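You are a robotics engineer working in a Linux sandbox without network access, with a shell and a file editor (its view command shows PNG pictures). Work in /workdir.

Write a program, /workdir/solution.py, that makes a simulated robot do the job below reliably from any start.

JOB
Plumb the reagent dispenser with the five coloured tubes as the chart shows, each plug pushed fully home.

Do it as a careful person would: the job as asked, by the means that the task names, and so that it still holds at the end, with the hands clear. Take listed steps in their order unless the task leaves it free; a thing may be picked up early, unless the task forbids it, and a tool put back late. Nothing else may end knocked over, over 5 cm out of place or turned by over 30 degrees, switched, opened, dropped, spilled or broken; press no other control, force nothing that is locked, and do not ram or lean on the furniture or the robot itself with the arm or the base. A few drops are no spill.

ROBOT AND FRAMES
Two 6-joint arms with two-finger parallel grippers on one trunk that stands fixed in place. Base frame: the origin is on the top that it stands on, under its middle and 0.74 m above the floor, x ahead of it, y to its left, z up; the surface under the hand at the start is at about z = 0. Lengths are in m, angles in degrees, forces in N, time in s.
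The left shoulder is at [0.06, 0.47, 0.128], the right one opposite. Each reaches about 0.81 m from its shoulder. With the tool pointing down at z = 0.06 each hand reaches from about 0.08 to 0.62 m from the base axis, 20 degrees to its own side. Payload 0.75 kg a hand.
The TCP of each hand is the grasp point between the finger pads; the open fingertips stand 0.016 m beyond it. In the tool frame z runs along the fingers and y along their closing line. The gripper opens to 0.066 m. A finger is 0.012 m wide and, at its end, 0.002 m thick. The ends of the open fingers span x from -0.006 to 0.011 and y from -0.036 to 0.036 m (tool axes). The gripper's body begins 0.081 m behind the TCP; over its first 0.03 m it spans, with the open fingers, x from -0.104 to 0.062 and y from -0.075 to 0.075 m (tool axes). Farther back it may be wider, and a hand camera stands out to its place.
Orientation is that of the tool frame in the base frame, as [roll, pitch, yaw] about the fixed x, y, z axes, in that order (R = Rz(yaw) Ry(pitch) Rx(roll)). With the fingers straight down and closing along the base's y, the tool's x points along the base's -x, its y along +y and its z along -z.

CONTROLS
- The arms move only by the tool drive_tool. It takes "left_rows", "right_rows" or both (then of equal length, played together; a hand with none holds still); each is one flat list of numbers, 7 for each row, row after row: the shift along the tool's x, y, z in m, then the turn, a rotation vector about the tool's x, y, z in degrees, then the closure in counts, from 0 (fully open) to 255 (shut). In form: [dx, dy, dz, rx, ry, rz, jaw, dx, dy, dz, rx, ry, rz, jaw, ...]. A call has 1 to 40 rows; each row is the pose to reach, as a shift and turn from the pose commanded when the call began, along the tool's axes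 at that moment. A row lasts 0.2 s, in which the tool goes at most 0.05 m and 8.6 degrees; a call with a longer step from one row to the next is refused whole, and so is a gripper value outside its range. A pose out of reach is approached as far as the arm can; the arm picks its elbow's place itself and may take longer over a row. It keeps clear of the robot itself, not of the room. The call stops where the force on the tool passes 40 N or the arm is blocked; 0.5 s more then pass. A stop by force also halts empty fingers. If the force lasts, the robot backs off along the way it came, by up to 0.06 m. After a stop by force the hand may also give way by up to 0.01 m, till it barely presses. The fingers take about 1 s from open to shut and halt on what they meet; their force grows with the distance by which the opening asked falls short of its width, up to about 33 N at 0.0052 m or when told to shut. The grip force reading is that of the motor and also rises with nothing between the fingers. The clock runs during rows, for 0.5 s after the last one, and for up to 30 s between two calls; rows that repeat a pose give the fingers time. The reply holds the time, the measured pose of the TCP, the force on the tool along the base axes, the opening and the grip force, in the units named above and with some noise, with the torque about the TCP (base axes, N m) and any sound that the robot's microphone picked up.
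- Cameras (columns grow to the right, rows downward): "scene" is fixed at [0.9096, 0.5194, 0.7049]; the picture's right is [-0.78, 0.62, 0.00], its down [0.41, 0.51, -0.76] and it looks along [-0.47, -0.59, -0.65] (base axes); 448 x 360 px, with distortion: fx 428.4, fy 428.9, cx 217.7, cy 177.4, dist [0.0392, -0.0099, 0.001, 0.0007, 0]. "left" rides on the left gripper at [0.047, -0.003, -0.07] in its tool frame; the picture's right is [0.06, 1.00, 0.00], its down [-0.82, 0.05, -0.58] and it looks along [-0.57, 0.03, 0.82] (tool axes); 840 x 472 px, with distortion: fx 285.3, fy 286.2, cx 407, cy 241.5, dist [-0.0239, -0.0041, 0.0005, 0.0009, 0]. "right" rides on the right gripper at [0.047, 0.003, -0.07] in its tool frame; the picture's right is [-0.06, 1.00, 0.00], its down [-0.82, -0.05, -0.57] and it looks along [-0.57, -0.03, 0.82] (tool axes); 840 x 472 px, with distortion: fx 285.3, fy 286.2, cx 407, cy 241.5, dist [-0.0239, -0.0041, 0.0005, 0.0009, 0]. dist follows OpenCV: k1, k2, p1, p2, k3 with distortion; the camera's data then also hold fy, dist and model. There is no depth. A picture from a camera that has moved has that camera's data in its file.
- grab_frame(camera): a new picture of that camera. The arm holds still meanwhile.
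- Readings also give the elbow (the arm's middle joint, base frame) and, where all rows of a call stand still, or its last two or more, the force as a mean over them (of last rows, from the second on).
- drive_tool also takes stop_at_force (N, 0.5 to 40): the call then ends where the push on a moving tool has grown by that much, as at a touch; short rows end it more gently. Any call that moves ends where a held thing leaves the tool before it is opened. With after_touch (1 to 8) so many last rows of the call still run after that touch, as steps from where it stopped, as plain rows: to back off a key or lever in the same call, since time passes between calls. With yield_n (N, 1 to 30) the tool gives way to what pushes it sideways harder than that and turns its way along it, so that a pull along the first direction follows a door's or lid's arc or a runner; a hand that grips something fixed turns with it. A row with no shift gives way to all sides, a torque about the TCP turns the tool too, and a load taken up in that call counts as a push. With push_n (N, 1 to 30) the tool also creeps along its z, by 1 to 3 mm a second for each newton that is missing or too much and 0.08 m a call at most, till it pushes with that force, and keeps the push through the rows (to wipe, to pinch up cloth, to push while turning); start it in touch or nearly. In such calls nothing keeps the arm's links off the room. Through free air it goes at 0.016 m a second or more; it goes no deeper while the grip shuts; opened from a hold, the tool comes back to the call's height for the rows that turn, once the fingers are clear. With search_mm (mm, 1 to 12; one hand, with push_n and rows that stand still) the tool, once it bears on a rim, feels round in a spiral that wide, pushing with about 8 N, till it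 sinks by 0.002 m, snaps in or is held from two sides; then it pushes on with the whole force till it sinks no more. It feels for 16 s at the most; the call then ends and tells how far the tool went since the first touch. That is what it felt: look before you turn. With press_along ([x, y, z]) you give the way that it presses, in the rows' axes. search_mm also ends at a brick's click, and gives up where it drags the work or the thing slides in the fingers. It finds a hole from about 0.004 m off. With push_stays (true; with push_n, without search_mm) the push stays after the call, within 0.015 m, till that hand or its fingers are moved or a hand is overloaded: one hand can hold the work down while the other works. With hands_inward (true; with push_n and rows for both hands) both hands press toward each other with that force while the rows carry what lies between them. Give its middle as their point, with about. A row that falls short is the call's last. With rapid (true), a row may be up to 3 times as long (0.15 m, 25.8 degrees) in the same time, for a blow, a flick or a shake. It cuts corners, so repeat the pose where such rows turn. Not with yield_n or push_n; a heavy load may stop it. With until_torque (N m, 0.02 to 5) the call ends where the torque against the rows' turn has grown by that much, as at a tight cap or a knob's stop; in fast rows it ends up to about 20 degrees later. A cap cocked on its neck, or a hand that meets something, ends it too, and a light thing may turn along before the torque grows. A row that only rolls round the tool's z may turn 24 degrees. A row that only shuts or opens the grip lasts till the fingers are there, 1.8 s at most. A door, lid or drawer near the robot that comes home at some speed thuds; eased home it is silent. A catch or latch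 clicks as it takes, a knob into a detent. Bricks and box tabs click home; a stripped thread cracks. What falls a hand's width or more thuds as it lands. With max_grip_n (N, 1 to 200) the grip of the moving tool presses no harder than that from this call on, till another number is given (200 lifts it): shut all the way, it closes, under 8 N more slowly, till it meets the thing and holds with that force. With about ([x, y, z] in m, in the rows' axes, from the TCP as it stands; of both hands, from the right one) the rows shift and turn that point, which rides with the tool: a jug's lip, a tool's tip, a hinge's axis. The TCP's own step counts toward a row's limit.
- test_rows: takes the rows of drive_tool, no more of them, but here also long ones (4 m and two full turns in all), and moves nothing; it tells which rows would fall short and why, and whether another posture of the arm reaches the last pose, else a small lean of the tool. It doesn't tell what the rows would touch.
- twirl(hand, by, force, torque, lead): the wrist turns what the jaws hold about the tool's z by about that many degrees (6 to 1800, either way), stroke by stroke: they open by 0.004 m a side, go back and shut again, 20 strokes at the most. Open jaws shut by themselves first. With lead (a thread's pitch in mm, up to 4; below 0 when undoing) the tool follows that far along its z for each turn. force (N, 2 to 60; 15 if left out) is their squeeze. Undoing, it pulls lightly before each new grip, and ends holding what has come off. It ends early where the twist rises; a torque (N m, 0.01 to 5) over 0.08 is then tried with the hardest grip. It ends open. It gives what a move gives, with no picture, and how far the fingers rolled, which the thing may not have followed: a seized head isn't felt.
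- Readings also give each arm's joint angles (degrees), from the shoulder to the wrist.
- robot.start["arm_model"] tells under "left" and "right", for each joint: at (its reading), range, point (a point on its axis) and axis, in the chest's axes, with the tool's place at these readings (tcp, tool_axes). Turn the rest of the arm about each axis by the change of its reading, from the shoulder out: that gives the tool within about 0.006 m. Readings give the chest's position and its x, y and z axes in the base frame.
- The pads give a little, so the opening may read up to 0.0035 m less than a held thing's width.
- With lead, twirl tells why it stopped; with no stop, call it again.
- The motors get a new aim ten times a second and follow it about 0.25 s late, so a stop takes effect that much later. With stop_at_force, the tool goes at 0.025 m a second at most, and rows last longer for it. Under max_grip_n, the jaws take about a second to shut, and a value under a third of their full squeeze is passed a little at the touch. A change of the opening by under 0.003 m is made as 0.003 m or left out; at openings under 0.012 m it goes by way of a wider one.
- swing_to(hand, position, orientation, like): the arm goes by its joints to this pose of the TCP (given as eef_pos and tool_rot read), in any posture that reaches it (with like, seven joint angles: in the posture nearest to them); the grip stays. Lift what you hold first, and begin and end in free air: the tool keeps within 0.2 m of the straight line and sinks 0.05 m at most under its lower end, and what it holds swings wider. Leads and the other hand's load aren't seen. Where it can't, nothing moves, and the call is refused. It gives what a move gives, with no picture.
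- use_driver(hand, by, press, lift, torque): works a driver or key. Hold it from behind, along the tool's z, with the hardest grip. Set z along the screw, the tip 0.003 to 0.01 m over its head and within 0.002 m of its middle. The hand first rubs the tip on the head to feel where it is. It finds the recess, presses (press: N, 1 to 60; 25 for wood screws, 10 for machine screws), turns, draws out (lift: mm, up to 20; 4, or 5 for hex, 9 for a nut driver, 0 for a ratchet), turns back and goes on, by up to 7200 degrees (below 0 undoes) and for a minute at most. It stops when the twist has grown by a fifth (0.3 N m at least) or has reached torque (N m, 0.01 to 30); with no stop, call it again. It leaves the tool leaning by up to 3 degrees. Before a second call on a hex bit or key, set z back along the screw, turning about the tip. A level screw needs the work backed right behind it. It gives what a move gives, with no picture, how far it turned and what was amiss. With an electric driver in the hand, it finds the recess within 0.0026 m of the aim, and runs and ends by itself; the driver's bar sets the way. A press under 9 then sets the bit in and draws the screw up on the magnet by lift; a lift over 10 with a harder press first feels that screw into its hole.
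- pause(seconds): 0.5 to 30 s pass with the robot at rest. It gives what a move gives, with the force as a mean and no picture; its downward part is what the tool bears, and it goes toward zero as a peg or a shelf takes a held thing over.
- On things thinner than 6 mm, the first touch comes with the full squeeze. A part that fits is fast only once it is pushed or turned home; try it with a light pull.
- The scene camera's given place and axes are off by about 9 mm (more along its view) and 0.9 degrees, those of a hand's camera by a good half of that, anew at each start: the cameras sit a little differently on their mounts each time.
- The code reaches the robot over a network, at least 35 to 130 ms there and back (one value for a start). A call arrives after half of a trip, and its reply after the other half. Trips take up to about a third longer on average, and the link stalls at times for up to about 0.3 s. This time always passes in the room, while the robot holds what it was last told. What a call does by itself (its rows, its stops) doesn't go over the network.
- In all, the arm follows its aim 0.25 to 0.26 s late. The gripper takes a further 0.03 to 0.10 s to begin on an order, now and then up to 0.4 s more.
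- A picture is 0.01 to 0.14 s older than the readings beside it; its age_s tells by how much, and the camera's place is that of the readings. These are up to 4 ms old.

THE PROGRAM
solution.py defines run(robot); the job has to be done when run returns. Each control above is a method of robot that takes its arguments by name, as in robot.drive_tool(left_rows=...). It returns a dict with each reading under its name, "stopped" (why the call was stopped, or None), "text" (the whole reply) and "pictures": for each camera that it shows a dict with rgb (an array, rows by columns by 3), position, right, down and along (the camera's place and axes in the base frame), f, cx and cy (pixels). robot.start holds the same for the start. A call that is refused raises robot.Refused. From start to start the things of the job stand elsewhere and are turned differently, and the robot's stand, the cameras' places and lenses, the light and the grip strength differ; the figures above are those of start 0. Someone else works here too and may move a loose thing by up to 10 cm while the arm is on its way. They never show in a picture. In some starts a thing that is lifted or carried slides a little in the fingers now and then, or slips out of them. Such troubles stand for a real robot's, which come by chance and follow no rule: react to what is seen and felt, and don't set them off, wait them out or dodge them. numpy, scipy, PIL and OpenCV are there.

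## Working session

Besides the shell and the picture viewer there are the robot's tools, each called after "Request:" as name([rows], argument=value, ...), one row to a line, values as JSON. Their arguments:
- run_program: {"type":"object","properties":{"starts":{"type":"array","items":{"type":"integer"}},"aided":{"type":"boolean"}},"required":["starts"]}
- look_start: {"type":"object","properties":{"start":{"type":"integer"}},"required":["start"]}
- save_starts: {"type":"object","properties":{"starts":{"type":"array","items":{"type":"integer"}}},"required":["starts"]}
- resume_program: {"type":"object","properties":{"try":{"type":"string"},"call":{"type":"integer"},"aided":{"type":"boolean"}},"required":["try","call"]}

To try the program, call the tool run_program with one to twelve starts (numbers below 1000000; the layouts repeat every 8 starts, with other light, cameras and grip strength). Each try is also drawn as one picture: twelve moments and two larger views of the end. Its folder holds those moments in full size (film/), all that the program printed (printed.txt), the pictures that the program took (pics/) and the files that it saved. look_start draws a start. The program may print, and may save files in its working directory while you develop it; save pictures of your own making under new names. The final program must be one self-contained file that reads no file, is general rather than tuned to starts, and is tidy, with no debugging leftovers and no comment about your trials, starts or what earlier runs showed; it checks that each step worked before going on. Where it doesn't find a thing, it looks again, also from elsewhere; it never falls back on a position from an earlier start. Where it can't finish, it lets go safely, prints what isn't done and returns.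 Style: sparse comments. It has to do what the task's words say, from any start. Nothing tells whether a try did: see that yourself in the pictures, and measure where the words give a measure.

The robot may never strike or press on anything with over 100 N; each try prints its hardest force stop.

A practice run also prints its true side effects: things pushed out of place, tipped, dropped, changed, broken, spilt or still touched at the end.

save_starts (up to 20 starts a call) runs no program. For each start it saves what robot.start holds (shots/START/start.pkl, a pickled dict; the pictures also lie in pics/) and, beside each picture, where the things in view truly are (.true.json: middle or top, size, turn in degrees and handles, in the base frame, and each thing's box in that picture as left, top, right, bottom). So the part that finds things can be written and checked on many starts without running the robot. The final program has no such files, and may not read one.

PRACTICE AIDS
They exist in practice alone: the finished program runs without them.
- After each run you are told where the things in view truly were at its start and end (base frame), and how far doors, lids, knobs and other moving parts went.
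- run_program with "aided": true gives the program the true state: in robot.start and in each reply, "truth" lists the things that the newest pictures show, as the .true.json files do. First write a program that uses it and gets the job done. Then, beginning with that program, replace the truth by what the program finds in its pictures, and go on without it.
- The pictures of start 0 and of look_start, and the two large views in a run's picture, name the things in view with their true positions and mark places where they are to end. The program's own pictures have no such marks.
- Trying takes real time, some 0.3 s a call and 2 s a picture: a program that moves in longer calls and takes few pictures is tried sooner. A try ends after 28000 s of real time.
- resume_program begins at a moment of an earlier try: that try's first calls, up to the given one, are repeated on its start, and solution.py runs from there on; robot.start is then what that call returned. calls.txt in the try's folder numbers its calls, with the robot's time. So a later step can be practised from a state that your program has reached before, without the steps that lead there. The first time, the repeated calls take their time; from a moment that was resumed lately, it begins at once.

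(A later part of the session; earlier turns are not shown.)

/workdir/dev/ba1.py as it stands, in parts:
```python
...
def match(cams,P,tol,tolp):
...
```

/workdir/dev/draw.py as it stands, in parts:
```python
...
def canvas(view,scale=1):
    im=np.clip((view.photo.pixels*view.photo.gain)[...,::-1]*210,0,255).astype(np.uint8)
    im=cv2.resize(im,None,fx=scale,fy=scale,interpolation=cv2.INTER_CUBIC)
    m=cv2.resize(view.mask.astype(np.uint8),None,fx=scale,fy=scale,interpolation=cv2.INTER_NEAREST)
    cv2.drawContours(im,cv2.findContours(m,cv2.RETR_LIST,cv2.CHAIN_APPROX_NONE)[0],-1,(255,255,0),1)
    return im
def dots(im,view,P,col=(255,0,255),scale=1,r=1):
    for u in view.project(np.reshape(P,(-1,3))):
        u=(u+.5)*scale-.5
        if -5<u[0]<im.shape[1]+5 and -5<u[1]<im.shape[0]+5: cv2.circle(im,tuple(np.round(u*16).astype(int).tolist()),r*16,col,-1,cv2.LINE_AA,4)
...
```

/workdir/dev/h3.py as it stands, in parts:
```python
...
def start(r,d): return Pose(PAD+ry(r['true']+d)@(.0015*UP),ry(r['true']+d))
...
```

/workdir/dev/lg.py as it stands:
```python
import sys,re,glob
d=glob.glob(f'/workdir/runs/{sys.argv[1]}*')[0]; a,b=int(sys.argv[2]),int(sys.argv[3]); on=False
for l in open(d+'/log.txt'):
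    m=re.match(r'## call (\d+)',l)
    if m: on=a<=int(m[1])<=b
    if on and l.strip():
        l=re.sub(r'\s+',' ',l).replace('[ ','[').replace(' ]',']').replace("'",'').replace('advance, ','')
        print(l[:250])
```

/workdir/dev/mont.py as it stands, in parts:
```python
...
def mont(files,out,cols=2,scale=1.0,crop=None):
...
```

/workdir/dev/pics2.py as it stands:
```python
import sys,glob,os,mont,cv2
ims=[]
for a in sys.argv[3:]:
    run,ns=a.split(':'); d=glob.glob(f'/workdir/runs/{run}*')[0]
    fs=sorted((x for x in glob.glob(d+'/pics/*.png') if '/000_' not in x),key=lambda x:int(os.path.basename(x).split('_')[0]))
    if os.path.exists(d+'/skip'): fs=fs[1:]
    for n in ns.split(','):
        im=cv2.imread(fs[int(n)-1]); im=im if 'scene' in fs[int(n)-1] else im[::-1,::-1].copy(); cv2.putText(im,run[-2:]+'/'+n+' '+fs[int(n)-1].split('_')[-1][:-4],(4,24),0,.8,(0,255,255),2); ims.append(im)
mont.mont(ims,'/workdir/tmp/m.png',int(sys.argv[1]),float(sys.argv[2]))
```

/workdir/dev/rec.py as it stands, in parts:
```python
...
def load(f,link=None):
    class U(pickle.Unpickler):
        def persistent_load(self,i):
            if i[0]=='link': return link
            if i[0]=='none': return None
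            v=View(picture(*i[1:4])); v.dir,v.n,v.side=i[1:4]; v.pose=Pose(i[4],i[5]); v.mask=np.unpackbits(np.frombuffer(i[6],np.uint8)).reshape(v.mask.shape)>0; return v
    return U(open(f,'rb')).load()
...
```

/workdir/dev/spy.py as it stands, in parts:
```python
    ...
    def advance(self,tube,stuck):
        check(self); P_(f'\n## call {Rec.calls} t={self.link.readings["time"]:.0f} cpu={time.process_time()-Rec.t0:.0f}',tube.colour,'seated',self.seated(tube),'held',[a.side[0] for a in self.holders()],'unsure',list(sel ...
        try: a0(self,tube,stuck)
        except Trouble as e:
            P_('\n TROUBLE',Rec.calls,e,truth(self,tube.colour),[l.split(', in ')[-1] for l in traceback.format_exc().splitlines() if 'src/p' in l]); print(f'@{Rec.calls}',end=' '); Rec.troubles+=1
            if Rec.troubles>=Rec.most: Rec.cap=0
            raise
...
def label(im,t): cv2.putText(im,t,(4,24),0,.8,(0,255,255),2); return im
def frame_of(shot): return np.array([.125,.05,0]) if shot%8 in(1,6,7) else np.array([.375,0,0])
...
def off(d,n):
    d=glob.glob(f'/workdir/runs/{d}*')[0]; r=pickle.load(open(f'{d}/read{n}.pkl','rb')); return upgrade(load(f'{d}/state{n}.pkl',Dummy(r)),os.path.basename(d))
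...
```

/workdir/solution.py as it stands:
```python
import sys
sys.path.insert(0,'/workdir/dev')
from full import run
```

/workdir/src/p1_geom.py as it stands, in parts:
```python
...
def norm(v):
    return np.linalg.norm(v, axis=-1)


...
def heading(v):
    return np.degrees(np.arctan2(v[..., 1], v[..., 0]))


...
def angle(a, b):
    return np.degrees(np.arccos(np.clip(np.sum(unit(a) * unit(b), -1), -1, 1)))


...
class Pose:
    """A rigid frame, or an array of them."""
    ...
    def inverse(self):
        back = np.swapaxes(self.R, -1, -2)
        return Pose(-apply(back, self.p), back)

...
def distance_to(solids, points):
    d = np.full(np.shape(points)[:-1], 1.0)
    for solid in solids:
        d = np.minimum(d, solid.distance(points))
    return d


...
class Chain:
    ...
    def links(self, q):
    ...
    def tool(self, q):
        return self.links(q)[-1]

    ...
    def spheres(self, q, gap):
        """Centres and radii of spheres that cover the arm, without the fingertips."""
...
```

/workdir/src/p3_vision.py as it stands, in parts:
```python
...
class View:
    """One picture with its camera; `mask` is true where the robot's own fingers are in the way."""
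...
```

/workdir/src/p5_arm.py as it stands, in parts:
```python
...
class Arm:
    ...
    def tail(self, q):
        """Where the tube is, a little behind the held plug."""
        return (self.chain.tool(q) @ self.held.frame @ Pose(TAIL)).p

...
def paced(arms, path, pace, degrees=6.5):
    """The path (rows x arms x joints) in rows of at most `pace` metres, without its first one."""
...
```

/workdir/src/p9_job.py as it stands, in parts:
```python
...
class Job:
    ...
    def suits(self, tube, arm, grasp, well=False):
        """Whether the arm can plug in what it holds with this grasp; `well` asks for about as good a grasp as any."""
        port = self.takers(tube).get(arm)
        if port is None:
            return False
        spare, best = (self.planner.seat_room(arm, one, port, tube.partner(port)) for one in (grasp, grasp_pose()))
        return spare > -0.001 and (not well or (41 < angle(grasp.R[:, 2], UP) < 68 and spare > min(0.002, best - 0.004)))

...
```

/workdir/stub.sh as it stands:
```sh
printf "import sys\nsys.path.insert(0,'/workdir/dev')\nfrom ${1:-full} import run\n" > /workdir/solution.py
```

View /workdir/tmp/m.png

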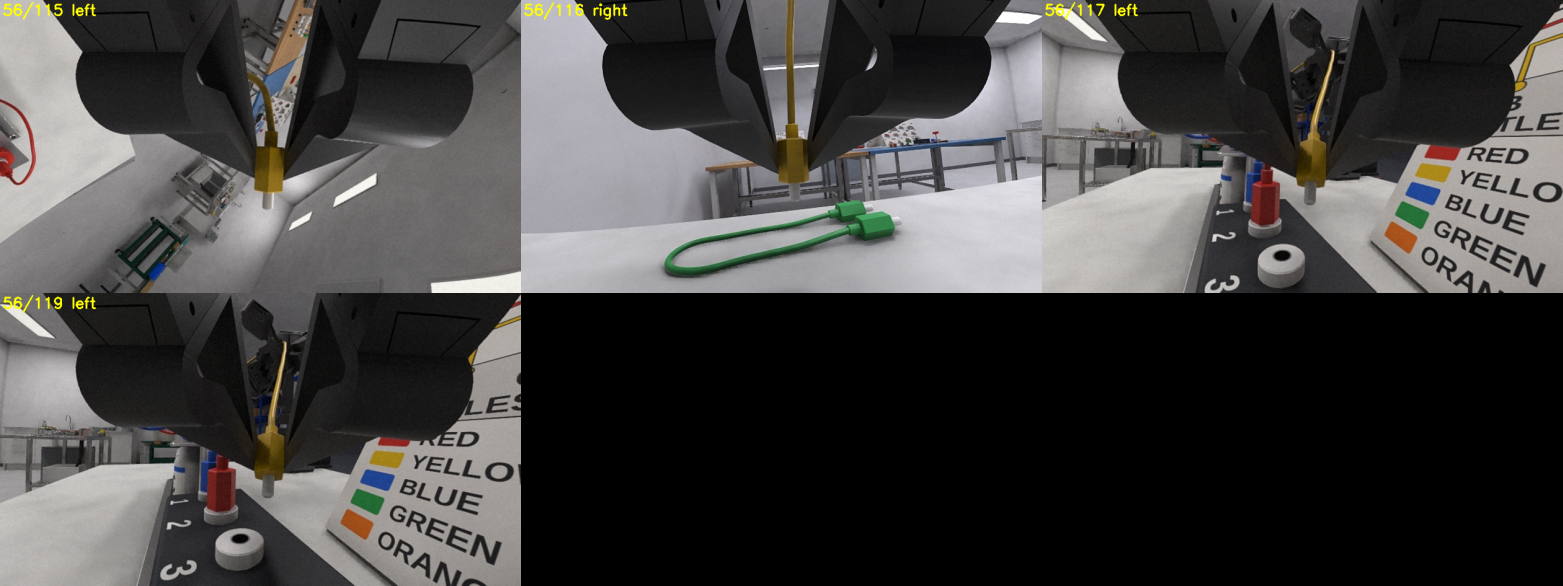

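```bash
cd /workdir/dev; python - <<'E'
import cv2,mont
d='/workdir/runs/041_start56/film/'
ims=[cv2.imread(d+f) for f in ('10_785s.png','11_835s.png')]
print(ims[0].shape)
mont.mont(ims,'/workdir/tmp/m.png',2,1.2)
E
cat k4.py
```

```text
(400, 640, 3)
import sys
from spy import *
class Stop(Exception): pass
def follow(arms,path,pace=0):
    if len(arms)<2: print(TAG,'single',arms[0].side); raise Stop
    p=core.paced(arms,np.concatenate([[[a.q for a in arms]],path]),pace); out=[]
    for k,a in enumerate(arms):
        o=arms[1-k]; T=a.chain.tool(p[:,k]); e=(T.inverse()@Pose(o.tail(p[:,1-k]))).p
        az=np.degrees(np.unwrap(np.arctan2(e[:,1],-e[:,0]))); pol=angle(e,UP); ta=angle(e,-a.held.axis); i=np.argmax(ta)
        out.append(f'{a.side[0]}{"H" if a.tool.p[2]>o.tool.p[2] else " "} az {az[0]:4.0f}>{az[-1]:4.0f} max{np.abs(az).max():4.0f} tailang {ta.max():3.0f} (pol {pol[i]:3.0f} d {norm(e[i])*100:2.0f})')
    print(TAG,*sorted(out,key=lambda s:s[1]!='H'),f'dmin {norm(e).min()*100:.0f} rows {len(p)} cpu {time.process_time()-T0:.0f}',flush=True); raise Stop
core.follow=follow
for d in sorted(glob.glob('/workdir/runs/'+sys.argv[1]+'*')):
    txt=open(d+'/log.txt').read()
    for m in re.finditer(r"## call (\d+) t=\d+ cpu=\d+ (\w+) seated \[\] held \['l', 'r'\]",txt):
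        job=off(os.path.basename(d),int(m[1])); tube=[t for t in job.tubes if t.colour==m[2]][0]; TAG=f'{d[-2:]} {m[1]:>3} {m[2][0]}'
        T0=time.process_time()
        try: job.advance(tube,False)
        except Stop: pass
        except Exception as e: print(TAG,repr(e))
```

View /workdir/runs/041_start56/film.png

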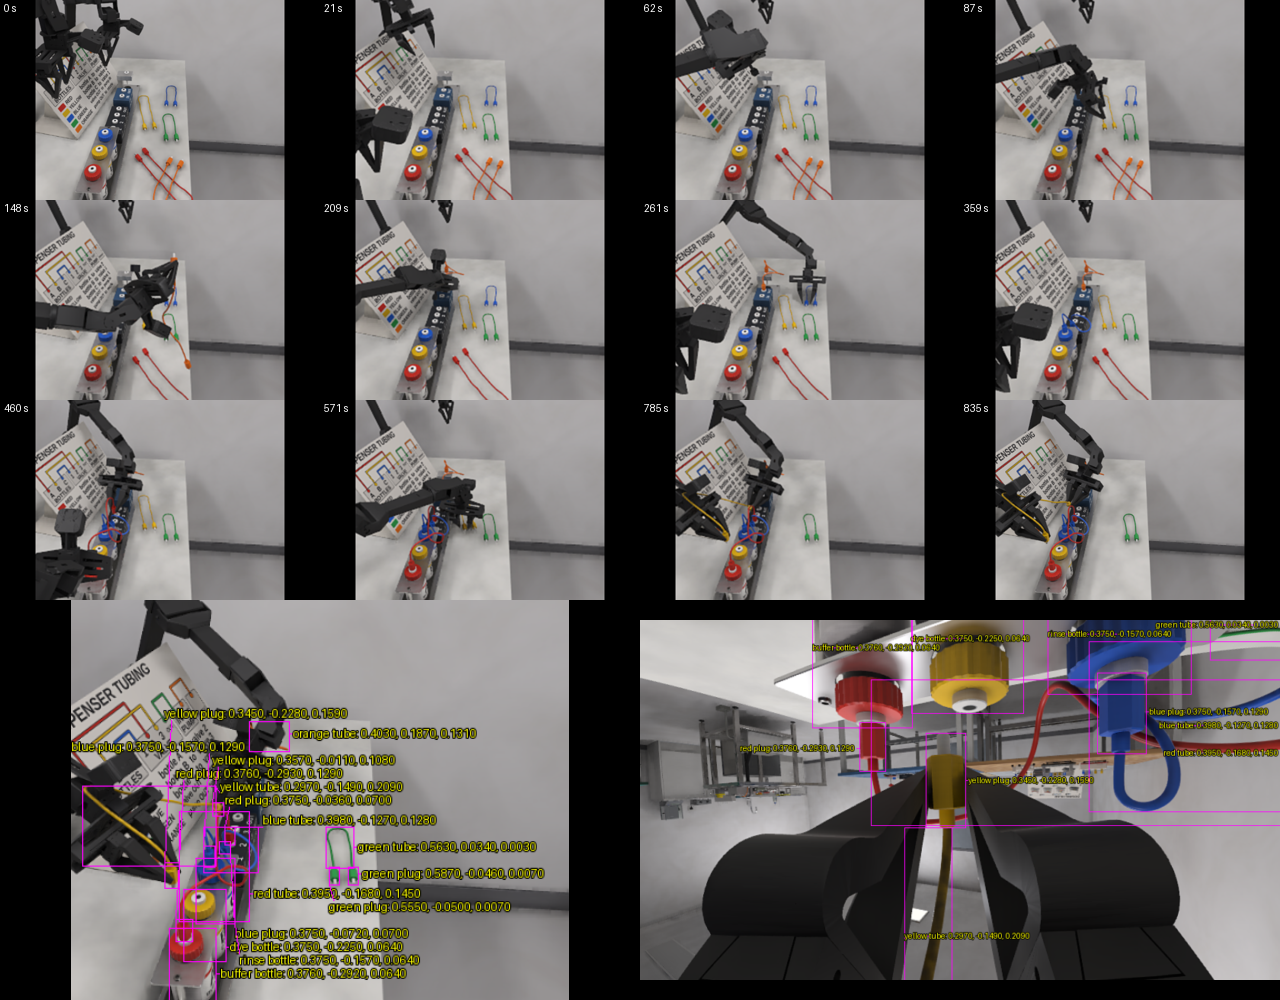

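```bash
cd /workdir/dev; python - <<'E'
import cv2,mont
d='/workdir/runs/041_start56/film/'
im=cv2.imread(d+'11_835s.png')
cv2.imwrite('/workdir/tmp/m.png',cv2.resize(im[100:340,60:360],None,fx=4,fy=4,interpolation=cv2.INTER_CUBIC))
E
python k4.py 041
```

```text
56  78 o rH az  -21>   3 max  58 tailang  99 (pol  34 d 12) l  az   -0>  21 max  21 tailang 101 (pol  29 d  8) dmin 11 rows 28 cpu 0
56 168 b lH az   -5>   0 max  44 tailang 102 (pol  28 d  7) r  az   -8> -44 max  44 tailang 110 (pol  26 d  9) dmin 7 rows 33 cpu 0
56 257 r rH az  -25>   0 max  88 tailang 124 (pol   6 d 17) l  az   -3>  12 max  59 tailang  73 (pol  53 d 27) dmin 11 rows 40 cpu 5
56 347 y single right
56 374 y lH az   55>  19 max  87 tailang 109 (pol  26 d 22) r  az    4> 101 max 101 tailang  97 (pol  96 d 23) dmin 22 rows 36 cpu 2
56 402 y rH az  103> 101 max 103 tailang  97 (pol  96 d 23) l  az   24>  19 max  24 tailang  70 (pol  57 d 25) dmin 22 rows 2 cpu 2
56 430 y rH az  102> 101 max 104 tailang  98 (pol  98 d 23) l  az   24>  20 max  24 tailang  70 (pol  58 d 24) dmin 22 rows 8 cpu 2
56 430 y rH az  102> 101 max 104 tailang  98 (pol  98 d 23) l  az   24>  20 max  24 tailang  70 (pol  58 d 24) dmin 22 rows 8 cpu 2
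56 457 y rH az  103> 101 max 103 tailang  97 (pol  96 d 23) l  az   25>  19 max  25 tailang  77 (pol  51 d 25) dmin 23 rows 3 cpu 2
56 484 y rH az  100> 101 max 104 tailang  98 (pol  98 d 23) l  az   26>  20 max  26 tailang  73 (pol  56 d 24) dmin 23 rows 3 cpu 2
56 484 y rH az  100> 101 max 104 tailang  98 (pol  98 d 23) l  az   26>  20 max  26 tailang  73 (pol  56 d 24) dmin 23 rows 3 cpu 2
56 511 y rH az  101> 101 max 101 tailang  97 (pol  96 d 23) l  az   19>  19 max  19 tailang  70 (pol  57 d 25) dmin 23 rows 1 cpu 3
56 538 y rH az  104> 101 max 104 tailang  97 (pol  96 d 23) l  az   32>  18 max  32 tailang  72 (pol  61 d 25) dmin 23 rows 3 cpu 2
56 538 y rH az  104> 101 max 104 tailang  97 (pol  96 d 23) l  az   32>  18 max  32 tailang  72 (pol  61 d 25) dmin 23 rows 3 cpu 2
57  65 o rH az   -9> -15 max  71 tailang  89 (pol  64 d  6) l  az  -12>  62 max  62 tailang 100 (pol  43 d  8) dmin 6 rows 31 cpu 0
57 148 b lH az    4>  27 max  57 tailang 104 (pol  29 d  6) r  az    8> -48 max  49 tailang 109 (pol  24 d  9) dmin 7 rows 35 cpu 1
57 235 r rH az   -1> -41 max 101 tailang 128 (pol  24 d 23) l  az   -2>  37 max  37 tailang  73 (pol  62 d 27) dmin 22 rows 36 cpu 1
57 312 r rH az   -4> -59 max  59 tailang  97 (pol  47 d 27) l  az    7>  38 max  42 tailang  82 (pol  53 d 27) dmin 27 rows 30 cpu 0
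57 413 g lH az   -4> -68 max  68 tailang  84 (pol  72 d  8) r  az   48> -37 max  64 tailang 101 (pol  21 d 10) dmin 9 rows 33 cpu 1
57 501 y lH az    2>  78 max  78 tailang  77 (pol  54 d 12) r  az  -10> -99 max  99 tailang 119 (pol  43 d 19) dmin 7 rows 51 cpu 4
58  66 o rH az  -25>  -1 max  66 tailang 103 (pol  33 d 11) l  az    5>  19 max  19 tailang  99 (pol  30 d  9) dmin 11 rows 29 cpu 0
58 177 b lH az    6>   3 max  68 tailang 114 (pol  22 d  8) r  az    8> -26 max  26 tailang 110 (pol  20 d  9) dmin 8 rows 35 cpu 0
58 264 r rH az   -1>  -1 max  78 tailang 125 (pol   6 d 27) l  az    8>  18 max  25 tailang  73 (pol  55 d 27) dmin 21 rows 44 cpu 3
58 354 y lH az   24>  21 max  99 tailang 129 (pol  15 d 16) r  az   -6> 107 max 107 tailang 105 (pol  69 d 20) dmin 17 rows 45 cpu 3
58 442 g single right
58 492 g AttributeError("'Dummy' object has no attribute 'call'")
58 534 g lH az  -29>  31 max  32 tailang  92 (pol  37 d  9) r  az    1> 145 max 145 tailang 110 (pol  95 d 13) dmin 9 rows 35 cpu 2
59 128 o rH az  -26>   3 max  82 tailang 114 (pol  23 d 10) l  az    9>  16 max  16 tailang 101 (pol  27 d  8) dmin 10 rows 28 cpu 0
59 157 o rH az  -52>   4 max  71 tailang  81 (pol  73 d  7) l  az  -34>  47 max  47 tailang  98 (pol  23 d  8) dmin 6 rows 24 cpu 0
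59 207 o lH az   47>  47 max  47 tailang  98 (pol  24 d  9) r  az    4>   4 max   4 tailang  55 (pol  72 d 11) dmin 11 rows 1 cpu 0
59 207 o lH az   47>  47 max  47 tailang  98 (pol  24 d  9) r  az    4>   4 max   4 tailang  55 (pol  72 d 11) dmin 11 rows 1 cpu 0
59 255 o lH az   47>  47 max  47 tailang  98 (pol  23 d  9) r  az    4>   4 max   4 tailang  55 (pol  72 d 11) dmin 11 rows 1 cpu 0
59 306 o lH az   54>  54 max  54 tailang  98 (pol  21 d  9) r  az    4>   4 max   4 tailang  55 (pol  72 d 11) dmin 11 rows 1 cpu 0
59 306 o lH az   54>  54 max  54 tailang  98 (pol  21 d  9) r  az    4>   4 max   4 tailang  55 (pol  72 d 11) dmin 11 rows 1 cpu 0
60  73 o rH az   -9>   4 max  58 tailang 109 (pol  22 d 11) l  az   -6>  10 max  11 tailang  99 (pol  28 d  9) dmin 11 rows 33 cpu 0
60 162 b lH az    7> 350 max 350 tailang 129 (pol   4 d  8) r  az    5> -45 max  45 tailang 107 (pol  19 d  9) dmin 9 rows 34 cpu 0
60 248 r rH az  -26>   9 max  87 tailang 105 (pol  42 d 28) l  az   -7>  33 max  33 tailang  73 (pol  60 d 27) dmin 26 rows 37 cpu 3
60 339 y lH az   32> -43 max  86 tailang 113 (pol  29 d 18) r  az   -8> 116 max 116 tailang  98 (pol 106 d 23) dmin 19 rows 39 cpu 3
60 429 g lH az    3> -37 max 102 tailang 132 (pol  27 d  9) r  az    0> -57 max  57 tailang  83 (pol  60 d  6) dmin 8 rows 43 cpu 4
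62  80 o rH az  -10> -13 max  56 tailang  90 (pol  46 d 10) l  az   -9>  58 max  58 tailang 100 (pol  40 d  8) dmin 10 rows 33 cpu 0
62 162 b lH az    1>  28 max  56 tailang  86 (pol  51 d  9) r  az   -0> -76 max  76 tailang 108 (pol  37 d  9) dmin 9 rows 34 cpu 0
62 255 r rH az   -8> -27 max 107 tailang 131 (pol  24 d 26) l  az   -1>  38 max  38 tailang  77 (pol  57 d 36) dmin 26 rows 34 cpu 0
62 352 g lH az    1> -73 max  90 tailang 101 (pol  35 d 19) r  az   17> -42 max  42 tailang  92 (pol  37 d 19) dmin 10 rows 40 cpu 3
62 443 y lH az   -1>  74 max  79 tailang 119 (pol  19 d 13) r  az    5>  90 max  90 tailang 104 (pol  55 d 23) dmin 16 rows 56 cpu 4
63  70 o rH az   -1> -15 max  50 tailang  76 (pol  63 d  7) l  az   -1>  67 max  67 tailang 100 (pol  46 d  8) dmin 6 rows 31 cpu 0
63 164 b lH az   11>  26 max  68 tailang  99 (pol  42 d  8) r  az   12> -66 max  66 tailang 109 (pol  35 d  9) dmin 9 rows 33 cpu 0
63 264 r rH az   -7> -41 max  97 tailang 125 (pol  24 d 21) l  az   -9>  33 max  33 tailang  73 (pol  60 d 27) dmin 21 rows 32 cpu 0
63 380 g lH az   -6> -69 max  86 tailang  95 (pol  78 d  7) r  az   -3> -31 max  56 tailang  94 (pol  33 d 15) dmin 8 rows 39 cpu 3
63 475 y lH az    9>  76 max  84 tailang 107 (pol  26 d  9) r  az   -2> -90 max  90 tailang  97 (pol  77 d 23) dmin 8 rows 41 cpu 4
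```

View /workdir/tmp/m.png

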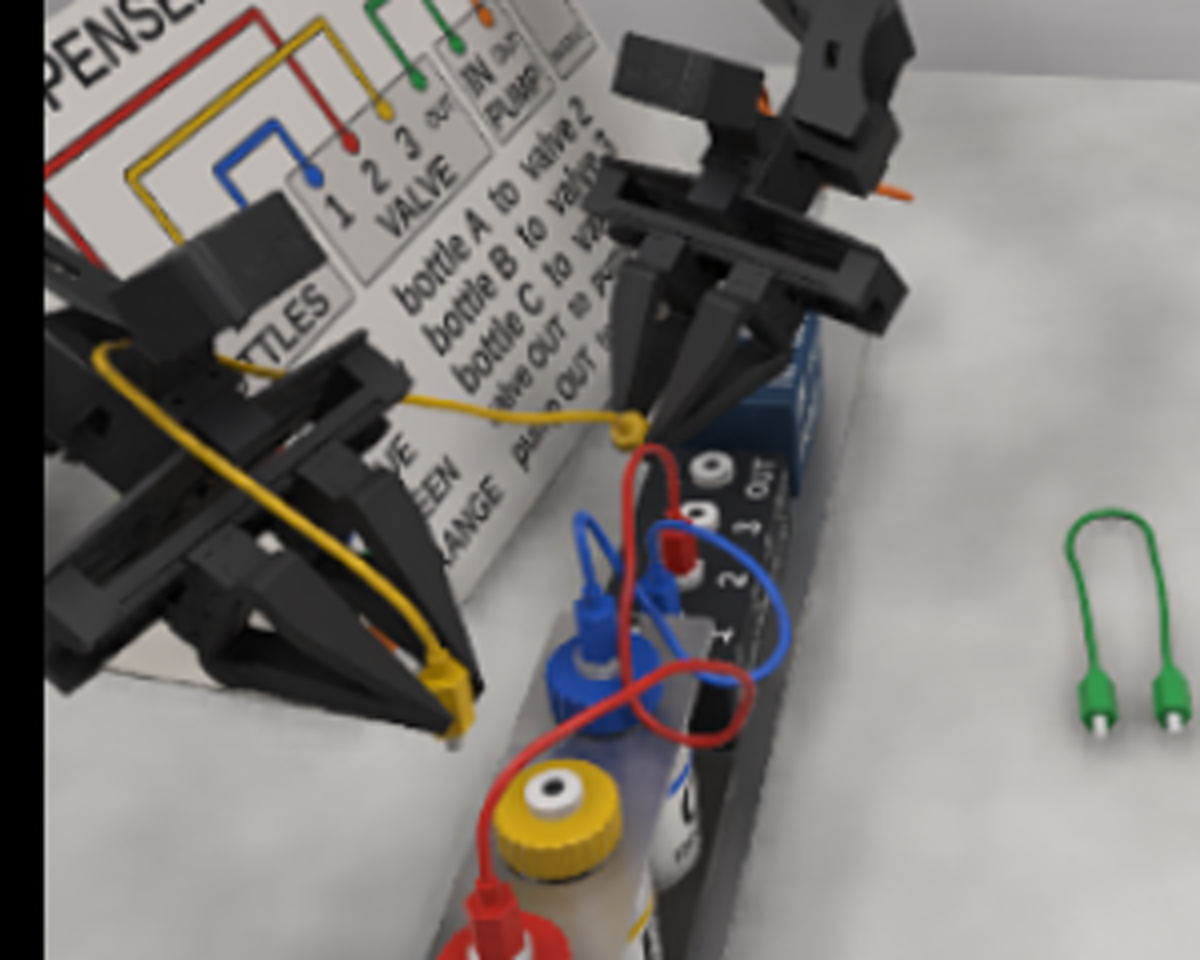

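```bash
cd /workdir/dev; cat > k16.py <<'E'
import sys
from spy import *
class Stop(Exception): pass
def follow(arms,path,pace=0):
    if len(arms)<2: raise Stop
    p=core.paced(arms,np.concatenate([[[a.q for a in arms]],path]),pace); out=[]
    for k,a in enumerate(arms):
        o=arms[1-k]; T=a.chain.tool(p[:,k]); e=(T.inverse()@Pose(o.tail(p[:,1-k]))).p
        az=np.degrees(np.arctan2(e[:,1],-e[:,0])); pol=angle(e,UP); I=np.linspace(0,len(p)-1,9).astype(int)
        up=angle(T.R@a.held.axis,-UP)
        out.append(f'{a.side[0]}{"H" if a.tool.p[2]>o.tool.p[2] else " "} maxpol {pol.max():.0f} '+' '.join(f'{az[i]:.0f}/{pol[i]:.0f}' for i in I))
    print(TAG,*sorted(out,key=lambda s:s[1]=='H'),'| d',' '.join(f'{norm(e[i])*100:.0f}' for i in I),flush=True); raise Stop
core.follow=follow
for r in sys.argv[1:]:
  for d in sorted(glob.glob('/workdir/runs/'+r+'*')):
    txt=open(d+'/log.txt').read(); seen=set()
    for m in re.finditer(r"## call (\d+) t=\d+ cpu=\d+ (\w+) seated \[\] held \['l', 'r'\]",txt):
        if m[2] in seen or m[2] not in('yellow','red'): continue
        job=off(os.path.basename(d),int(m[1])); tube=[t for t in job.tubes if t.colour==m[2]][0]; TAG=f'{d[-2:]} {m[1]:>3} {m[2][0]}'
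        if any(not job.suits(tube,a,a.grasp,True) for a in job.arms): continue
        seen.add(m[2])
        try: job.advance(tube,False)
        except Stop: pass
        except Exception as e: print(TAG,repr(e))
E
python k16.py 041
```

```text
56 257 r l  maxpol 128 -3/128 2/118 2/98 -18/71 -54/92 -49/97 -21/76 -11/62 12/53 rH maxpol 104 -25/104 -38/95 -58/70 -25/24 -21/55 -60/53 -88/17 9/15 0/28 | d 36 24 14 11 18 20 17 22 27
56 374 y r  maxpol 129 4/124 -0/111 1/114 -1/127 10/128 41/125 58/108 70/100 101/96 lH maxpol 106 55/103 67/99 57/106 69/99 86/82 75/48 58/28 30/27 19/57 | d 36 30 27 25 24 22 23 24 23
57 235 r l  maxpol 118 -2/118 2/107 6/104 13/100 17/95 22/89 28/79 33/69 37/61 rH maxpol 102 -1/102 -9/88 -34/77 -63/62 -85/46 -100/29 -64/12 -33/25 -41/37 | d 38 35 31 27 25 23 23 25 27
57 501 y r  maxpol 135 -10/135 -29/119 -35/117 -45/109 -38/71 -32/52 -55/40 -90/40 -99/90 lH maxpol 121 2/103 -3/81 28/73 34/58 -5/70 12/90 34/99 54/114 78/106 | d 36 34 29 16 7 9 10 17 23
58 264 r l  maxpol 129 8/128 14/129 1/128 -14/121 -24/106 -6/74 11/76 21/77 18/55 rH maxpol 106 -1/106 -6/101 -33/95 -61/80 -77/56 -51/19 23/4 70/18 -1/32 | d 38 30 30 30 28 21 26 29 27
58 354 y r  maxpol 129 -6/122 3/123 19/128 25/128 35/123 53/106 68/57 87/60 107/102 lH maxpol 115 24/109 5/108 12/87 45/83 87/54 30/5 -41/65 -31/70 21/61 | d 36 28 22 25 22 18 19 20 23
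60 248 r l  maxpol 124 -7/124 -17/116 -14/108 -11/98 -17/89 -21/84 -8/68 9/62 33/60 rH maxpol 100 -26/100 -26/92 -56/85 -68/74 -75/68 -84/70 -85/62 -73/49 9/33 | d 37 36 35 32 29 28 27 29 27
60 339 y r  maxpol 135 -8/113 -13/83 -22/96 -15/119 21/134 67/129 86/118 94/114 116/106 lH maxpol 104 32/104 56/87 50/84 46/70 35/38 -40/24 -80/47 -72/62 -43/73 | d 36 30 29 26 21 19 20 22 23
62 255 r l  maxpol 125 -1/125 3/119 8/112 13/104 17/94 23/83 29/71 35/60 38/62 rH maxpol 105 -8/105 -33/93 -56/79 -79/62 -99/41 -105/18 -31/13 -25/31 -27/35 | d 39 35 31 28 26 26 29 33 27
62 443 y r  maxpol 130 5/128 8/112 56/100 85/111 75/127 24/113 34/60 64/42 90/77 lH maxpol 106 -1/106 -20/98 -42/91 -1/101 51/70 73/19 9/56 27/81 74/99 | d 35 21 18 17 17 16 18 23 23
63 264 r l  maxpol 123 -9/123 -6/120 -0/116 6/110 12/102 17/92 23/79 30/66 33/60 rH maxpol 104 -7/104 -25/96 -48/84 -70/68 -88/50 -97/29 -62/17 -37/30 -41/38 | d 39 35 31 26 23 21 22 25 27
63 475 y r  maxpol 129 -2/129 -15/119 -20/111 -47/107 -49/116 -60/99 -73/82 -80/72 -90/77 lH maxpol 105 9/105 26/89 32/73 30/37 46/26 32/48 50/74 77/96 76/103 | d 35 25 12 8 11 11 15 19 23
```

```bash
cd /workdir/dev; python lg.py 041_start63 160 240 | cut -c1-330; python lg.py 041_start63 470 540 | cut -c1-330; echo; python lg.py 041_start57 235 300 | cut -c1-330;  sed -n 205,222p ../runs/041_start63/calls.txt | tr '\n' ';'
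```

```text
## call 164 t=293 cpu=55 blue seated [] held [l, r] unsure [] 
 held l 57 gap 0.0146 pad [1.5 0.1 -1.4] lean 52.7 chg 0.7 1.1 50/0.53 T 51/55 
 port valve 1 hd 51 fix [0.3 -1.2 -0.1 -0.7 0. -0.3] 32 0.58 tip [1. -0.1 3.8] tilt 1.1 
 [1N 8.9] [4N 7.6] [7N 5.0] held l 58 gap 0.0146 pad [1.6 0.2 -1.6] lean 49.6 chg 0.3 3.4 50/0.48 T 52 
 [8N 4.4] [11N -0.3 snap] [0N -0.1] home valve 1 59 0.6 true [-1.0] d12 e23 
## call 181 t=318 cpu=56 blue seated [valve 1] held [r] unsure [] 
 held r 60 gap 0.0145 pad [-4.7 -0.1 -0.8] lean 52.7 chg 0.2 0.6 53/0.66 T 51/53 
 port bottle C hd -55 fix [-0.1 0.4 -0.1 0.1 0.1 0.2] 43 0.63 tip [0.3 0.7 5.4] tilt 0.6 
 [1N 9.6] [4N 7.4] held r 61 gap 0.0145 pad [-4.6 -0.1 -0.8] lean 52.7 chg 0.1 0.1 53/0.62 T 53 
 [8N 4.3] [11N 0.1 snap] [0N 0.2] home bottle C 62 0.6 true [-1.0] d13 e19 
 <DRIVE c213 the arm did not get to its pose: stopped in row 3 (left hand): the arm was blocked (upper arm on something outside); the commanded pose is now the measured one> <DRIVE c215 the arm did not get to its pose: stopped in row 3 (left hand): t
 traced [63, 64, 65, 66, 67, 68, 69] {orange: 443, blue: 733} cpu 6 
## call 218 t=394 cpu=65 red seated [] held [] unsure [] 
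 <DRIVE c220 the arm did not get to its pose: stopped in row 6 (left hand): the arm was blocked (upper arm on something outside); the commanded pose is now the measured one> follow 72 [0.9 -1.1 -0.6 1. 0.1 -0.] tilt 90 
 follow 73 [-0.3 -0.4 -0. 0.3 0.5 0.4] tilt 90 
 held r 74 gap 0.0146 pad [3.7 -0. -2.2] lean 53.1 chg 3.0 0.6 53/0.55 T -128/52 
## call 238 t=425 cpu=67 red seated [] held [r] unsure [] 
 <swinging 4> hanging want [0.14 -0.15 0.07] at [0.138 -0.159 0.057] held r [0.135 -0.134 0.501] [-0.11 0.36 0.93] tilt 13 cost 0.8 lean 53 clear 16 
 follow 81 [-0.6 1.7 0.9 5.7 -1.2 -4.3] tilt 9 
 follow 82 [0. 0.9 1.3 -0.2 -0.2 -1.6] tilt 9 
 follow 83 [0.4 -0.1 -0.2 0.4 0.2 3.9] tilt 9 
 held l 84 gap 0.0128 pad [-4.4 0.2 0.6] lean 54.1 chg 0.7 1.3 54/0.68 T 55/59 
 held r 85 gap 0.0146 pad [3.2 -0.1 -2.2] lean 52.5 chg 0.5 0.6 50/0.58 T 52/98 
## call 475 t=828 cpu=108 yellow seated [] held [l, r] unsure [] 
 held l 142 gap 0.0146 pad [1.8 0.1 -1.3] lean 52.7 chg 0.3 1.0 52/0.59 T 52/54 
 port valve 3 hd -4 fix [-0.2 -1.1 0.3 0.1 -0.2 -0.3] 54 0.79 tip [0.4 0.4 4.3] tilt 0.8 
 [1N 9.5] [4N 7.8] held l 143 gap 0.0146 pad [2.1 0.1 -1.4] lean 52.1 chg 0.3 0.7 52/0.54 T 53 
 [8N 4.2] [11N -0.0 snap] [0N 0.1] home valve 3 144 0.7 true [-1.0] d12 e20 
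## call 492 t=858 cpu=113 yellow seated [valve 3] held [r] unsure [] 
 held r 145 gap 0.0128 pad [-4.1 -0.1 -0.6] lean 53.5 chg 0.1 1.1 55/0.63 T 50/54 
 port bottle B hd -10 fix [-1.3 0.1 -0.5 0.2 -0. 0.1] 38 0.57 tip [-0.1 0.4 4.5] tilt 1.3 
 [1N 9.8] [4N 8.3] held r 146 gap 0.0128 pad [-4. -0. -0.7] lean 54.6 chg 0.1 1.1 57/0.60 T 53 
 [8N 4.4] [11N -0.1 snap] [0N 0.1] home bottle B 147 0.2 true [-1.0] d13 e16 
 <DRIVE c524 the arm did not get to its pose: it fell short> <DRIVE c526 the arm did not get to its pose: it fell short> 
 traced [148, 149, 150, 151, 152, 153, 154, 155] {orange: 777, blue: 718, red: 1773, green: 595, yellow: 2100} cpu 6 
 home nozzle 156 0.8 true [-1.0] d17 e19 
 home pump OUT 156 0.3 true [-1.0] d18 e30 
 home pump IN 156 -0.3 true [-1.0] d19 e29 
 home valve 1 157 0.7 true [-1.0] d14 e21 
 home valve 2 157 0.7 true [-1.0] d15 e20 
 home valve OUT 157 0.5 true [-1.0] d18 e17 
 home valve 3 157 0.1 true [-1.0] d16 e19 
 home bottle C 158 0.8 true [-1.0] d18 e22 
 home bottle A 158 0.5 true [-1.0] d17 e23 
 home bottle B 158 -0.0 true [-1.0] d16 e24 
 gauged 3 {nozzle: 0.8, pump OUT: 0.3, valve 1: 0.7, bottle C: 0.8, valve 2: 0.7, bottle A: 0.5, pump IN: -0.3, valve OUT: 0.5, valve 3: 0.1, bottle B: -0.0} 

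## call 235 t=368 cpu=60 red seated [] held [l, r] unsure [] 
 held l 75 gap 0.0139 pad [-1.5 0.1 1.4] lean 52.6 chg 1.4 2.6 50/0.48 T 51/59 
 port valve 2 hd 55 fix [-0.1 -0.5 -0.3 -0.1 -0.2 -0.2] 39 0.65 tip [2.6 -0.1 3.4] tilt 2.5 
 [1N 10.4] [4N 10.3] [7N 10.2] [1N 10.2] [4N 9.9] [7N 9.8] [1N 10.2] [4N 10.2] [7N 10.1] held l 76 gap 0.0128 pad [-2.8 0.3 2.1] lean 50.7 chg 1.5 2.0 51/0.52 T 44/60 
 port valve 2 hd 55 fix [-0. -0.3 -0.2 -0.1 -0.1 -0.2] 42 0.71 tip [-1.3 -1.8 5.4] tilt 1.8 
 [1N 10.3] [4N 10.1] [7N 10.2] [1N 10.2] [4N 9.0] [7N 7.0] held l 77 gap 0.0128 pad [-3.1 0.4 2.] lean 51.0 chg 0.3 0.8 51/0.45 T 42/60 
 [8N 6.9] [11N 6.5] [14N 6.1] [17N 5.7] [20N 4.8] [23N -0.8] [26N -1.2] [0N -0.9] home valve 2 78 None true [] d12 e18 
 TROUBLE 279 the plug in valve 2 is not home [([0.002, -0.296, 0.158], -72.0, 1), ([-0.019, -0.059, 0.068], -27.0, 53)] [insert, push_home] 
## call 279 t=427 cpu=62 red seated [valve 2] held [r] unsure [valve 2] 
 home valve 2 79 None true [] d13 e17 
 TROUBLE 287 the fingers did not close on the plug [([0.002, -0.296, 0.158], -72.0, 1), ([-0.019, -0.059, 0.068], -27.0, 53)] [retake, grab] 
## call 287 t=436 cpu=62 red seated [] held [r] unsure [] 
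 <swinging 2> hanging want [0.17 -0.15 0.07] at [0.165 -0.129 0.044] held r [0.191 -0.142 0.493] [0.37 0.11 0.92] tilt 9 cost 0.7 lean 53 clear 16 
 follow 84 [-0.2 -3.7 1. 6.6 -3.6 -0.4] tilt 2 
 follow 85 [0.3 2.1 0.4 0.5 -0.4 -7.2] tilt 2 
 follow 86 [0.3 1.2 0.8 -0.4 -0.1 -0.2] tilt 2 
 held l 87 gap 0.0146 pad [-3.6 0.2 -1.3] lean 54.4 chg 0.5 1.4 55/0.55 T 53/56 
 held r 88 gap 0.0146 pad [1.5 0. -3.4] lean 51.4 chg 0.2 1.9 51/0.51 T 52/98 
205 363.6 s grab_frame;206 367.7 s drive_tool;207 367.9 s grab_frame;208 374.0 s drive_tool;209 374.1 s grab_frame;210 379.6 s drive_tool;211 384.3 s drive_tool;212 384.4 s grab_frame;213 386.4 s drive_tool;214 387.2 s swing_to;215 388.4 s drive_tool;216 392.1 s drive_tool;217 393.5 s drive_tool;218 393.7 s grab_frame;219 395.3 s swing_to;220 397.0 s drive_tool;221 398.9 s drive_tool;222 399.1 s grab_frame;
```

```bash
cd /workdir/dev; cat ../runs/03[45]*/log.txt ../runs/04*/log.txt | grep -o '\[8N.*' | sed 's/ home.*//; s/ \]/]/g' | python -c "
import sys,re
L=[l.strip() for l in sys.stdin]
v=sorted((float(re.match(r'\[8N (-?[\d.]+)',l)[1]),l) for l in L)
print(len(v),[x for x,_ in v][::5]); [print(l) for _,l in v[-14:]]"
cat > k17.py <<'E'
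from spy import *
d=glob.glob('/workdir/runs/041_start63*')[0]; job=off('041_start63',218); L={e['n']:e for e in pickle.load(open(d+'/looks.pkl','rb'))}
a=job.arms[0]; F=frame_of(63)
print([t for t in L[69]['truth'] if 'chart' in t['name']], [ (c.frame.p.round(3),heading(c.frame.R[:,0]).round(1)) for c in job.room.chart])
for n in range(63,72): print(n,L[n]['side'],L[n]['q'].round(),L[n]['call'])
for q in (a.q,L[68]['q']):
    c,r=job.room.spheres(a,q); dd=distance_to(job.room.chart,c)-r; i=np.argsort(dd)[:4]; print(q.round(),dd[i].round(3),c[i].round(3),i,len(r))
print(a.chain.shoulder.p)
E
python k17.py
```

```text
124 [-0.3, 0.5, 3.2, 3.5, 3.8, 4.0, 4.1, 4.2, 4.2, 4.4, 4.4, 4.5, 4.6, 4.7, 4.7, 4.8, 4.8, 4.9, 5.0, 5.0, 5.3, 5.4, 5.4, 5.5, 5.9]
[8N 5.4] [11N 1.2 snap] [0N 1.2]
[8N 5.4] [11N 5.3] [14N 5.0] [17N 0.9 snap] [0N 0.9]
[8N 5.5] [11N 0.3 snap] [0N 0.1]
[8N 5.5] [11N 0.4 snap] [0N 0.5]
[8N 5.5] [11N 0.7 snap] [0N 0.9]
[8N 5.5] [11N 0.9 snap] [0N 0.8]
[8N 5.5] [11N 0.9 snap] [0N 1.0]
[8N 5.5] [11N 1.2 snap] [0N 1.1]
[8N 5.6] [11N 0.8 snap] [0N 1.0]
[8N 5.8] [11N 0.6 snap] [0N 0.6]
[8N 5.9] [11N 1.3 snap] [0N 1.4]
[8N 6.2] [11N 1.7 snap] [0N 1.7]
[8N 6.2] [11N 5.9] [14N 5.9] [17N -1.7 snap] [0N -1.9]
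[8N 6.9] [11N 6.5] [14N 6.1] [17N 5.7] [20N 4.8] [23N -0.8] [26N -1.2] [0N -0.9]
[] [(array([-0.201, -0.087,  0.   ]), np.float64(5.0)), (array([-0.201, -0.087,  0.   ]), np.float64(5.0))]
63 left [ 72.   5.  53.  15. 109.  79.] 201
64 left [126.   2.  81. -37. 111.  97.] 203
65 left [ 56.  13.  64.  32.  84. 138.] 205
66 left [ 24. -15. 109.  51.  97.  16.] 207
67 left [134.  -0.  98. -48.  91. 117.] 209
68 left [ 127.  -50.  165.  -91.   48. -117.] 212
69 right [ 46.  36.  67.  66. 116.  14.] 218
70 right [45. 33. 67. 35. 98.  1.] 222
71 right [ 64.  26.  53.  12. 107.  45.] 227
[ 127.  -52.  158.  -80.   49. -134.] [0.191 0.193 0.193 0.197] [[-0.122  0.2    0.202]
 [-0.112  0.187  0.198]
 [-0.144  0.239  0.202]
 [-0.125  0.217  0.206]] [21 19 29 23] 54
[ 127.  -50.  165.  -91.   48. -117.] [0.179 0.18  0.183 0.184] [[-0.122  0.204  0.174]
 [-0.112  0.19   0.17 ]
 [-0.144  0.242  0.173]
 [-0.104  0.177  0.167]] [21 19 29 17] 54
[-0.0635  0.4181  0.129 ]
```

```bash
cd /workdir/dev; cat > r1.py <<'E'
from spy import *
def run(robot):
    print(robot.start['text'])
    ims=[cv2.resize(robot.grab_frame(camera=c)['pictures'][c]['rgb'][...,::-1],None,fx=s,fy=s) for c,s in (('scene',1.9),('left',1))]
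    mont.mont(ims,'m.png',2,.8)
E
python - <<'E'
from spy import *
Q=[]
for d in glob.glob('/workdir/runs/04*')+glob.glob('/workdir/runs/035*'):
    if os.path.exists(d+'/looks.pkl'): Q+=[(e['q'],e['gap']>.06) for e in pickle.load(open(d+'/looks.pkl','rb'))]
for w in (0,1):
    A=np.array([q for q,o in Q if o==w]); print(len(A)); print(np.percentile(A,[0,1,5,50,95,99,100],axis=0).round())
job=off('041_start63',218); a=job.arms[0]; print(a.chain.low,a.chain.high,a.chain.links(a.q)[1:3])
d=glob.glob('/workdir/runs/041_start63*')[0]; L={e['n']:e for e in pickle.load(open(d+'/looks.pkl','rb'))}
for n in range(148,157): print(n,L[n]['side'],L[n]['q'].round(),L[n]['call'])
E
cd ..; sh stub.sh r1
```

```text
1068
[[  -7.  -69.   13. -124.   12. -161.]
 [   1.  -35.   34.  -95.   18. -140.]
 [  12.  -13.   46.  -68.   26. -129.]
 [  43.   30.   87.   53.   56.  -71.]
 [  72.   54.  139.  103.   95.  113.]
 [ 109.   58.  151.  125.  106.  134.]
 [ 117.   69.  161.  149.  127.  144.]]
1251
[[ -42.  -61.   13. -155.   17. -165.]
 [  -8.  -40.   29.  -70.   33. -156.]
 [   7.  -19.   40.  -48.   50. -134.]
 [  46.   16.   78.   20.   82.   42.]
 [  90.   39.  123.   65.  113.  151.]
 [ 134.   48.  144.   74.  116.  164.]
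 [ 147.   61.  165.   94.  127.  166.]]
[-171. -100.   20. -171.   10. -171.] [171.  66. 174. 171. 122. 171.] (array([0.0576, 0.5771, 0.3605]), array([-0.1168,  0.3486,  0.2746]))
148 left [74. -7. 76. 15. 88. 70.] 511
149 left [ 34.  33.  54.  65. 114.  49.] 513
150 left [ 53.  24.  53.  48. 102.  87.] 515
151 left [ 44.   2.  72.  39. 108. 158.] 517
152 left [79. -0. 76. 15. 77. 80.] 519
153 left [129.  -9. 108. -47.  78. 133.] 521
154 left [135.   4.  91. -44.  86. 159.] 523
155 left [134.   2. 102. -49.  77. 114.] 529
156 left [118.   6. 113. -31. 110. 121.] 531
```

Request:
resume_program(try="041_start63", call=213, aided=true)

```text
start 63: the program ran to its end; ended at 387 s after 2 calls; force stops 0; side effects: none; picture: runs/042_start63/film.png
truly, at the start (base frame, m): red tube middle [0.201, -0.162, 0.003]; red plug middle [0.239, -0.047, 0.007], turned -106.0 degrees; red plug middle [0.204, -0.037, 0.007], turned -100.0 degrees; yellow tube middle [0.258, 0.144, 0.003]; yellow plug middle [0.252, 0.024, 0.007], turned -100.0 degrees; yellow plug middle [0.217, 0.033, 0.007], turned -108.0 degrees; blue tube middle [0.296, 0.29, 0.003]; blue plug middle [0.344, 0.215, 0.007], turned -66.0 degrees; blue plug middle [0.31, 0.202, 0.007], turned -65.0 degrees; green tube middle [0.344, 0.052, 0.003]; green plug middle [0.333, -0.032, 0.007], turned -108.0 degrees; green plug middle [0.299, -0.019, 0.007], turned -99.0 degrees; orange tube middle [0.346, -0.198, 0.003]; orange plug middle [0.316, -0.114, 0.007], turned -50.0 degrees; orange plug middle [0.285, -0.133, 0.007], turned -55.0 degrees; rinse bottle middle [0.125, -0.107, 0.064], turned 90.0 degrees
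truly, at the end (base frame, m): red tube middle [0.201, -0.162, 0.003]; red plug middle [0.239, -0.047, 0.007], turned -106.0 degrees; red plug middle [0.204, -0.037, 0.007], turned -100.0 degrees; yellow tube middle [0.258, 0.144, 0.003]; yellow plug middle [0.252, 0.024, 0.007], turned -100.0 degrees; yellow plug middle [0.217, 0.033, 0.007], turned -108.0 degrees; blue tube middle [0.126, -0.044, 0.175]; blue plug middle [0.125, -0.023, 0.07], turned -129.0 degrees; blue plug middle [0.125, -0.107, 0.129], turned -66.0 degrees; green tube middle [0.344, 0.052, 0.003]; green plug middle [0.333, -0.032, 0.007], turned -108.0 degrees; green plug middle [0.299, -0.019, 0.007], turned -99.0 degrees; orange tube middle [0.159, 0.236, 0.137]; orange plug middle [0.125, 0.272, 0.116], turned -71.0 degrees; orange plug middle [0.125, 0.192, 0.082], turned -71.0 degrees; rinse bottle middle [0.125, -0.107, 0.064], turned 90.0 degrees
time: 386.4
left_eef_pos: [0.0583, 0.2189, 0.1981]
left_tool_rot: [-110.7, -39.9, -152.6]
left_wrist_force: [-0.8, -0.8, 2.5]
left_moment: [0.06, 0.02, -0.01]
left_width: 0.0656
left_finger_force: 0.1
left_joint angles: [126.5, -52.2, 0.0, 163.0, -87.4, 47.7, -124.2]
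left_elbow: [0.1791, 0.631, 0.3591]
right_eef_pos: [0.3599, -0.441, 0.2656]
right_tool_rot: [179.8, 10.4, 179.7]
right_wrist_force: [1.0, -0.4, -0.1]
right_moment: [0.02, -0.01, 0.01]
right_width: 0.0274
right_finger_force: 0.0
right_joint angles: [6.2, -17.4, 0.0, 101.7, -0.9, 85.5, 6.4]
right_elbow: [0.027, -0.474, 0.4319]
left joints allow a turn about the tool's z of: [50.0, -300.0]
the left upper arm leant on something, up to 47 N
chest position: [0.0001, -0.0001, 0.1282]
chest axes: [[1.0, 0.0, 0.0], [0.0, 1.0, 0.0], [0.0, 0.0, 1.0]]
hardest press of base, trunk or arm so far: 46 N
stops so far: 1
stopped in row 3 (left hand): the arm was blocked (upper arm on something outside); the commanded pose is now the measured one
```

View /workdir/runs/042_start63/m.png

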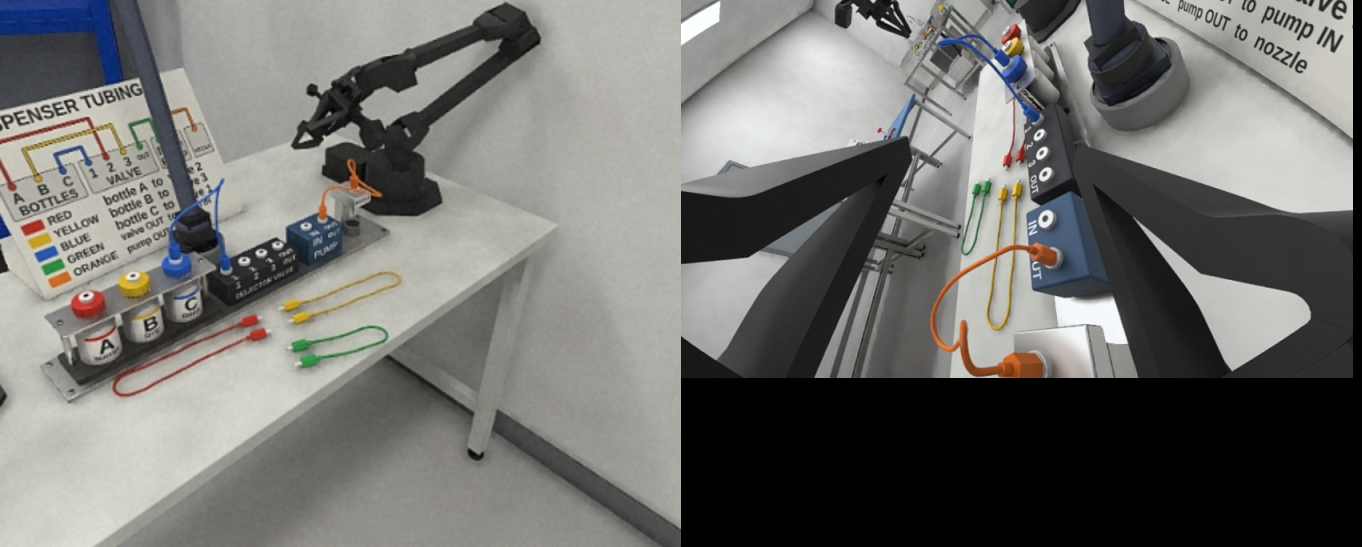

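```bash
cd /workdir; cat runs/042_start63/pics/*scene.json | head -40 | tr -d ' \n' | cut -c1-400; echo; grep -l "leant" runs/*/printed.txt; python dev/pics2.py 2 1 041_start63:1 2>&1 | tail -1
```

```text
{"position":[0.8057,-0.4451,0.5999],"right":[0.6864,0.7272,0.0],"down":[0.4132,-0.39,-0.8229],"along":[-0.5984,0.5648,-0.5682],"f":385.2,"cx":217.7,"cy":177.4,"fy":385.7,"dist":[0.0392,-0.0099,0.001,0.0007,0],"model":"radial","age_s":0.099}

runs/042_start63/printed.txt
```

```bash
cd /workdir/dev; python - <<'E'
from spy import *
ims=[]
for s in range(8):
    d=[d for d in sorted(glob.glob('/workdir/runs/0[34]*')) if int(d.split('start')[1])%8==s and os.path.exists(d+'/start.pkl') and not os.path.exists(d+'/skip')][-1]
    st=pickle.load(open(d+'/start.pkl','rb')); v=View(st['pictures']['scene']); im=canvas(v,1); F=frame_of(s)
    for y in (.61,-.61): dots(im,v,F+np.linspace([-.4,y,0],[.25,y,0],30),(0,0,255)); dots(im,v,F+np.linspace([-.4,y,-.74],[.8,y,-.74],40),(0,255,0))
    ims.append(label(im,str(s)))
mont.mont(ims,'/workdir/tmp/m.png',4,.9)
E
```

```text
(no output)
```

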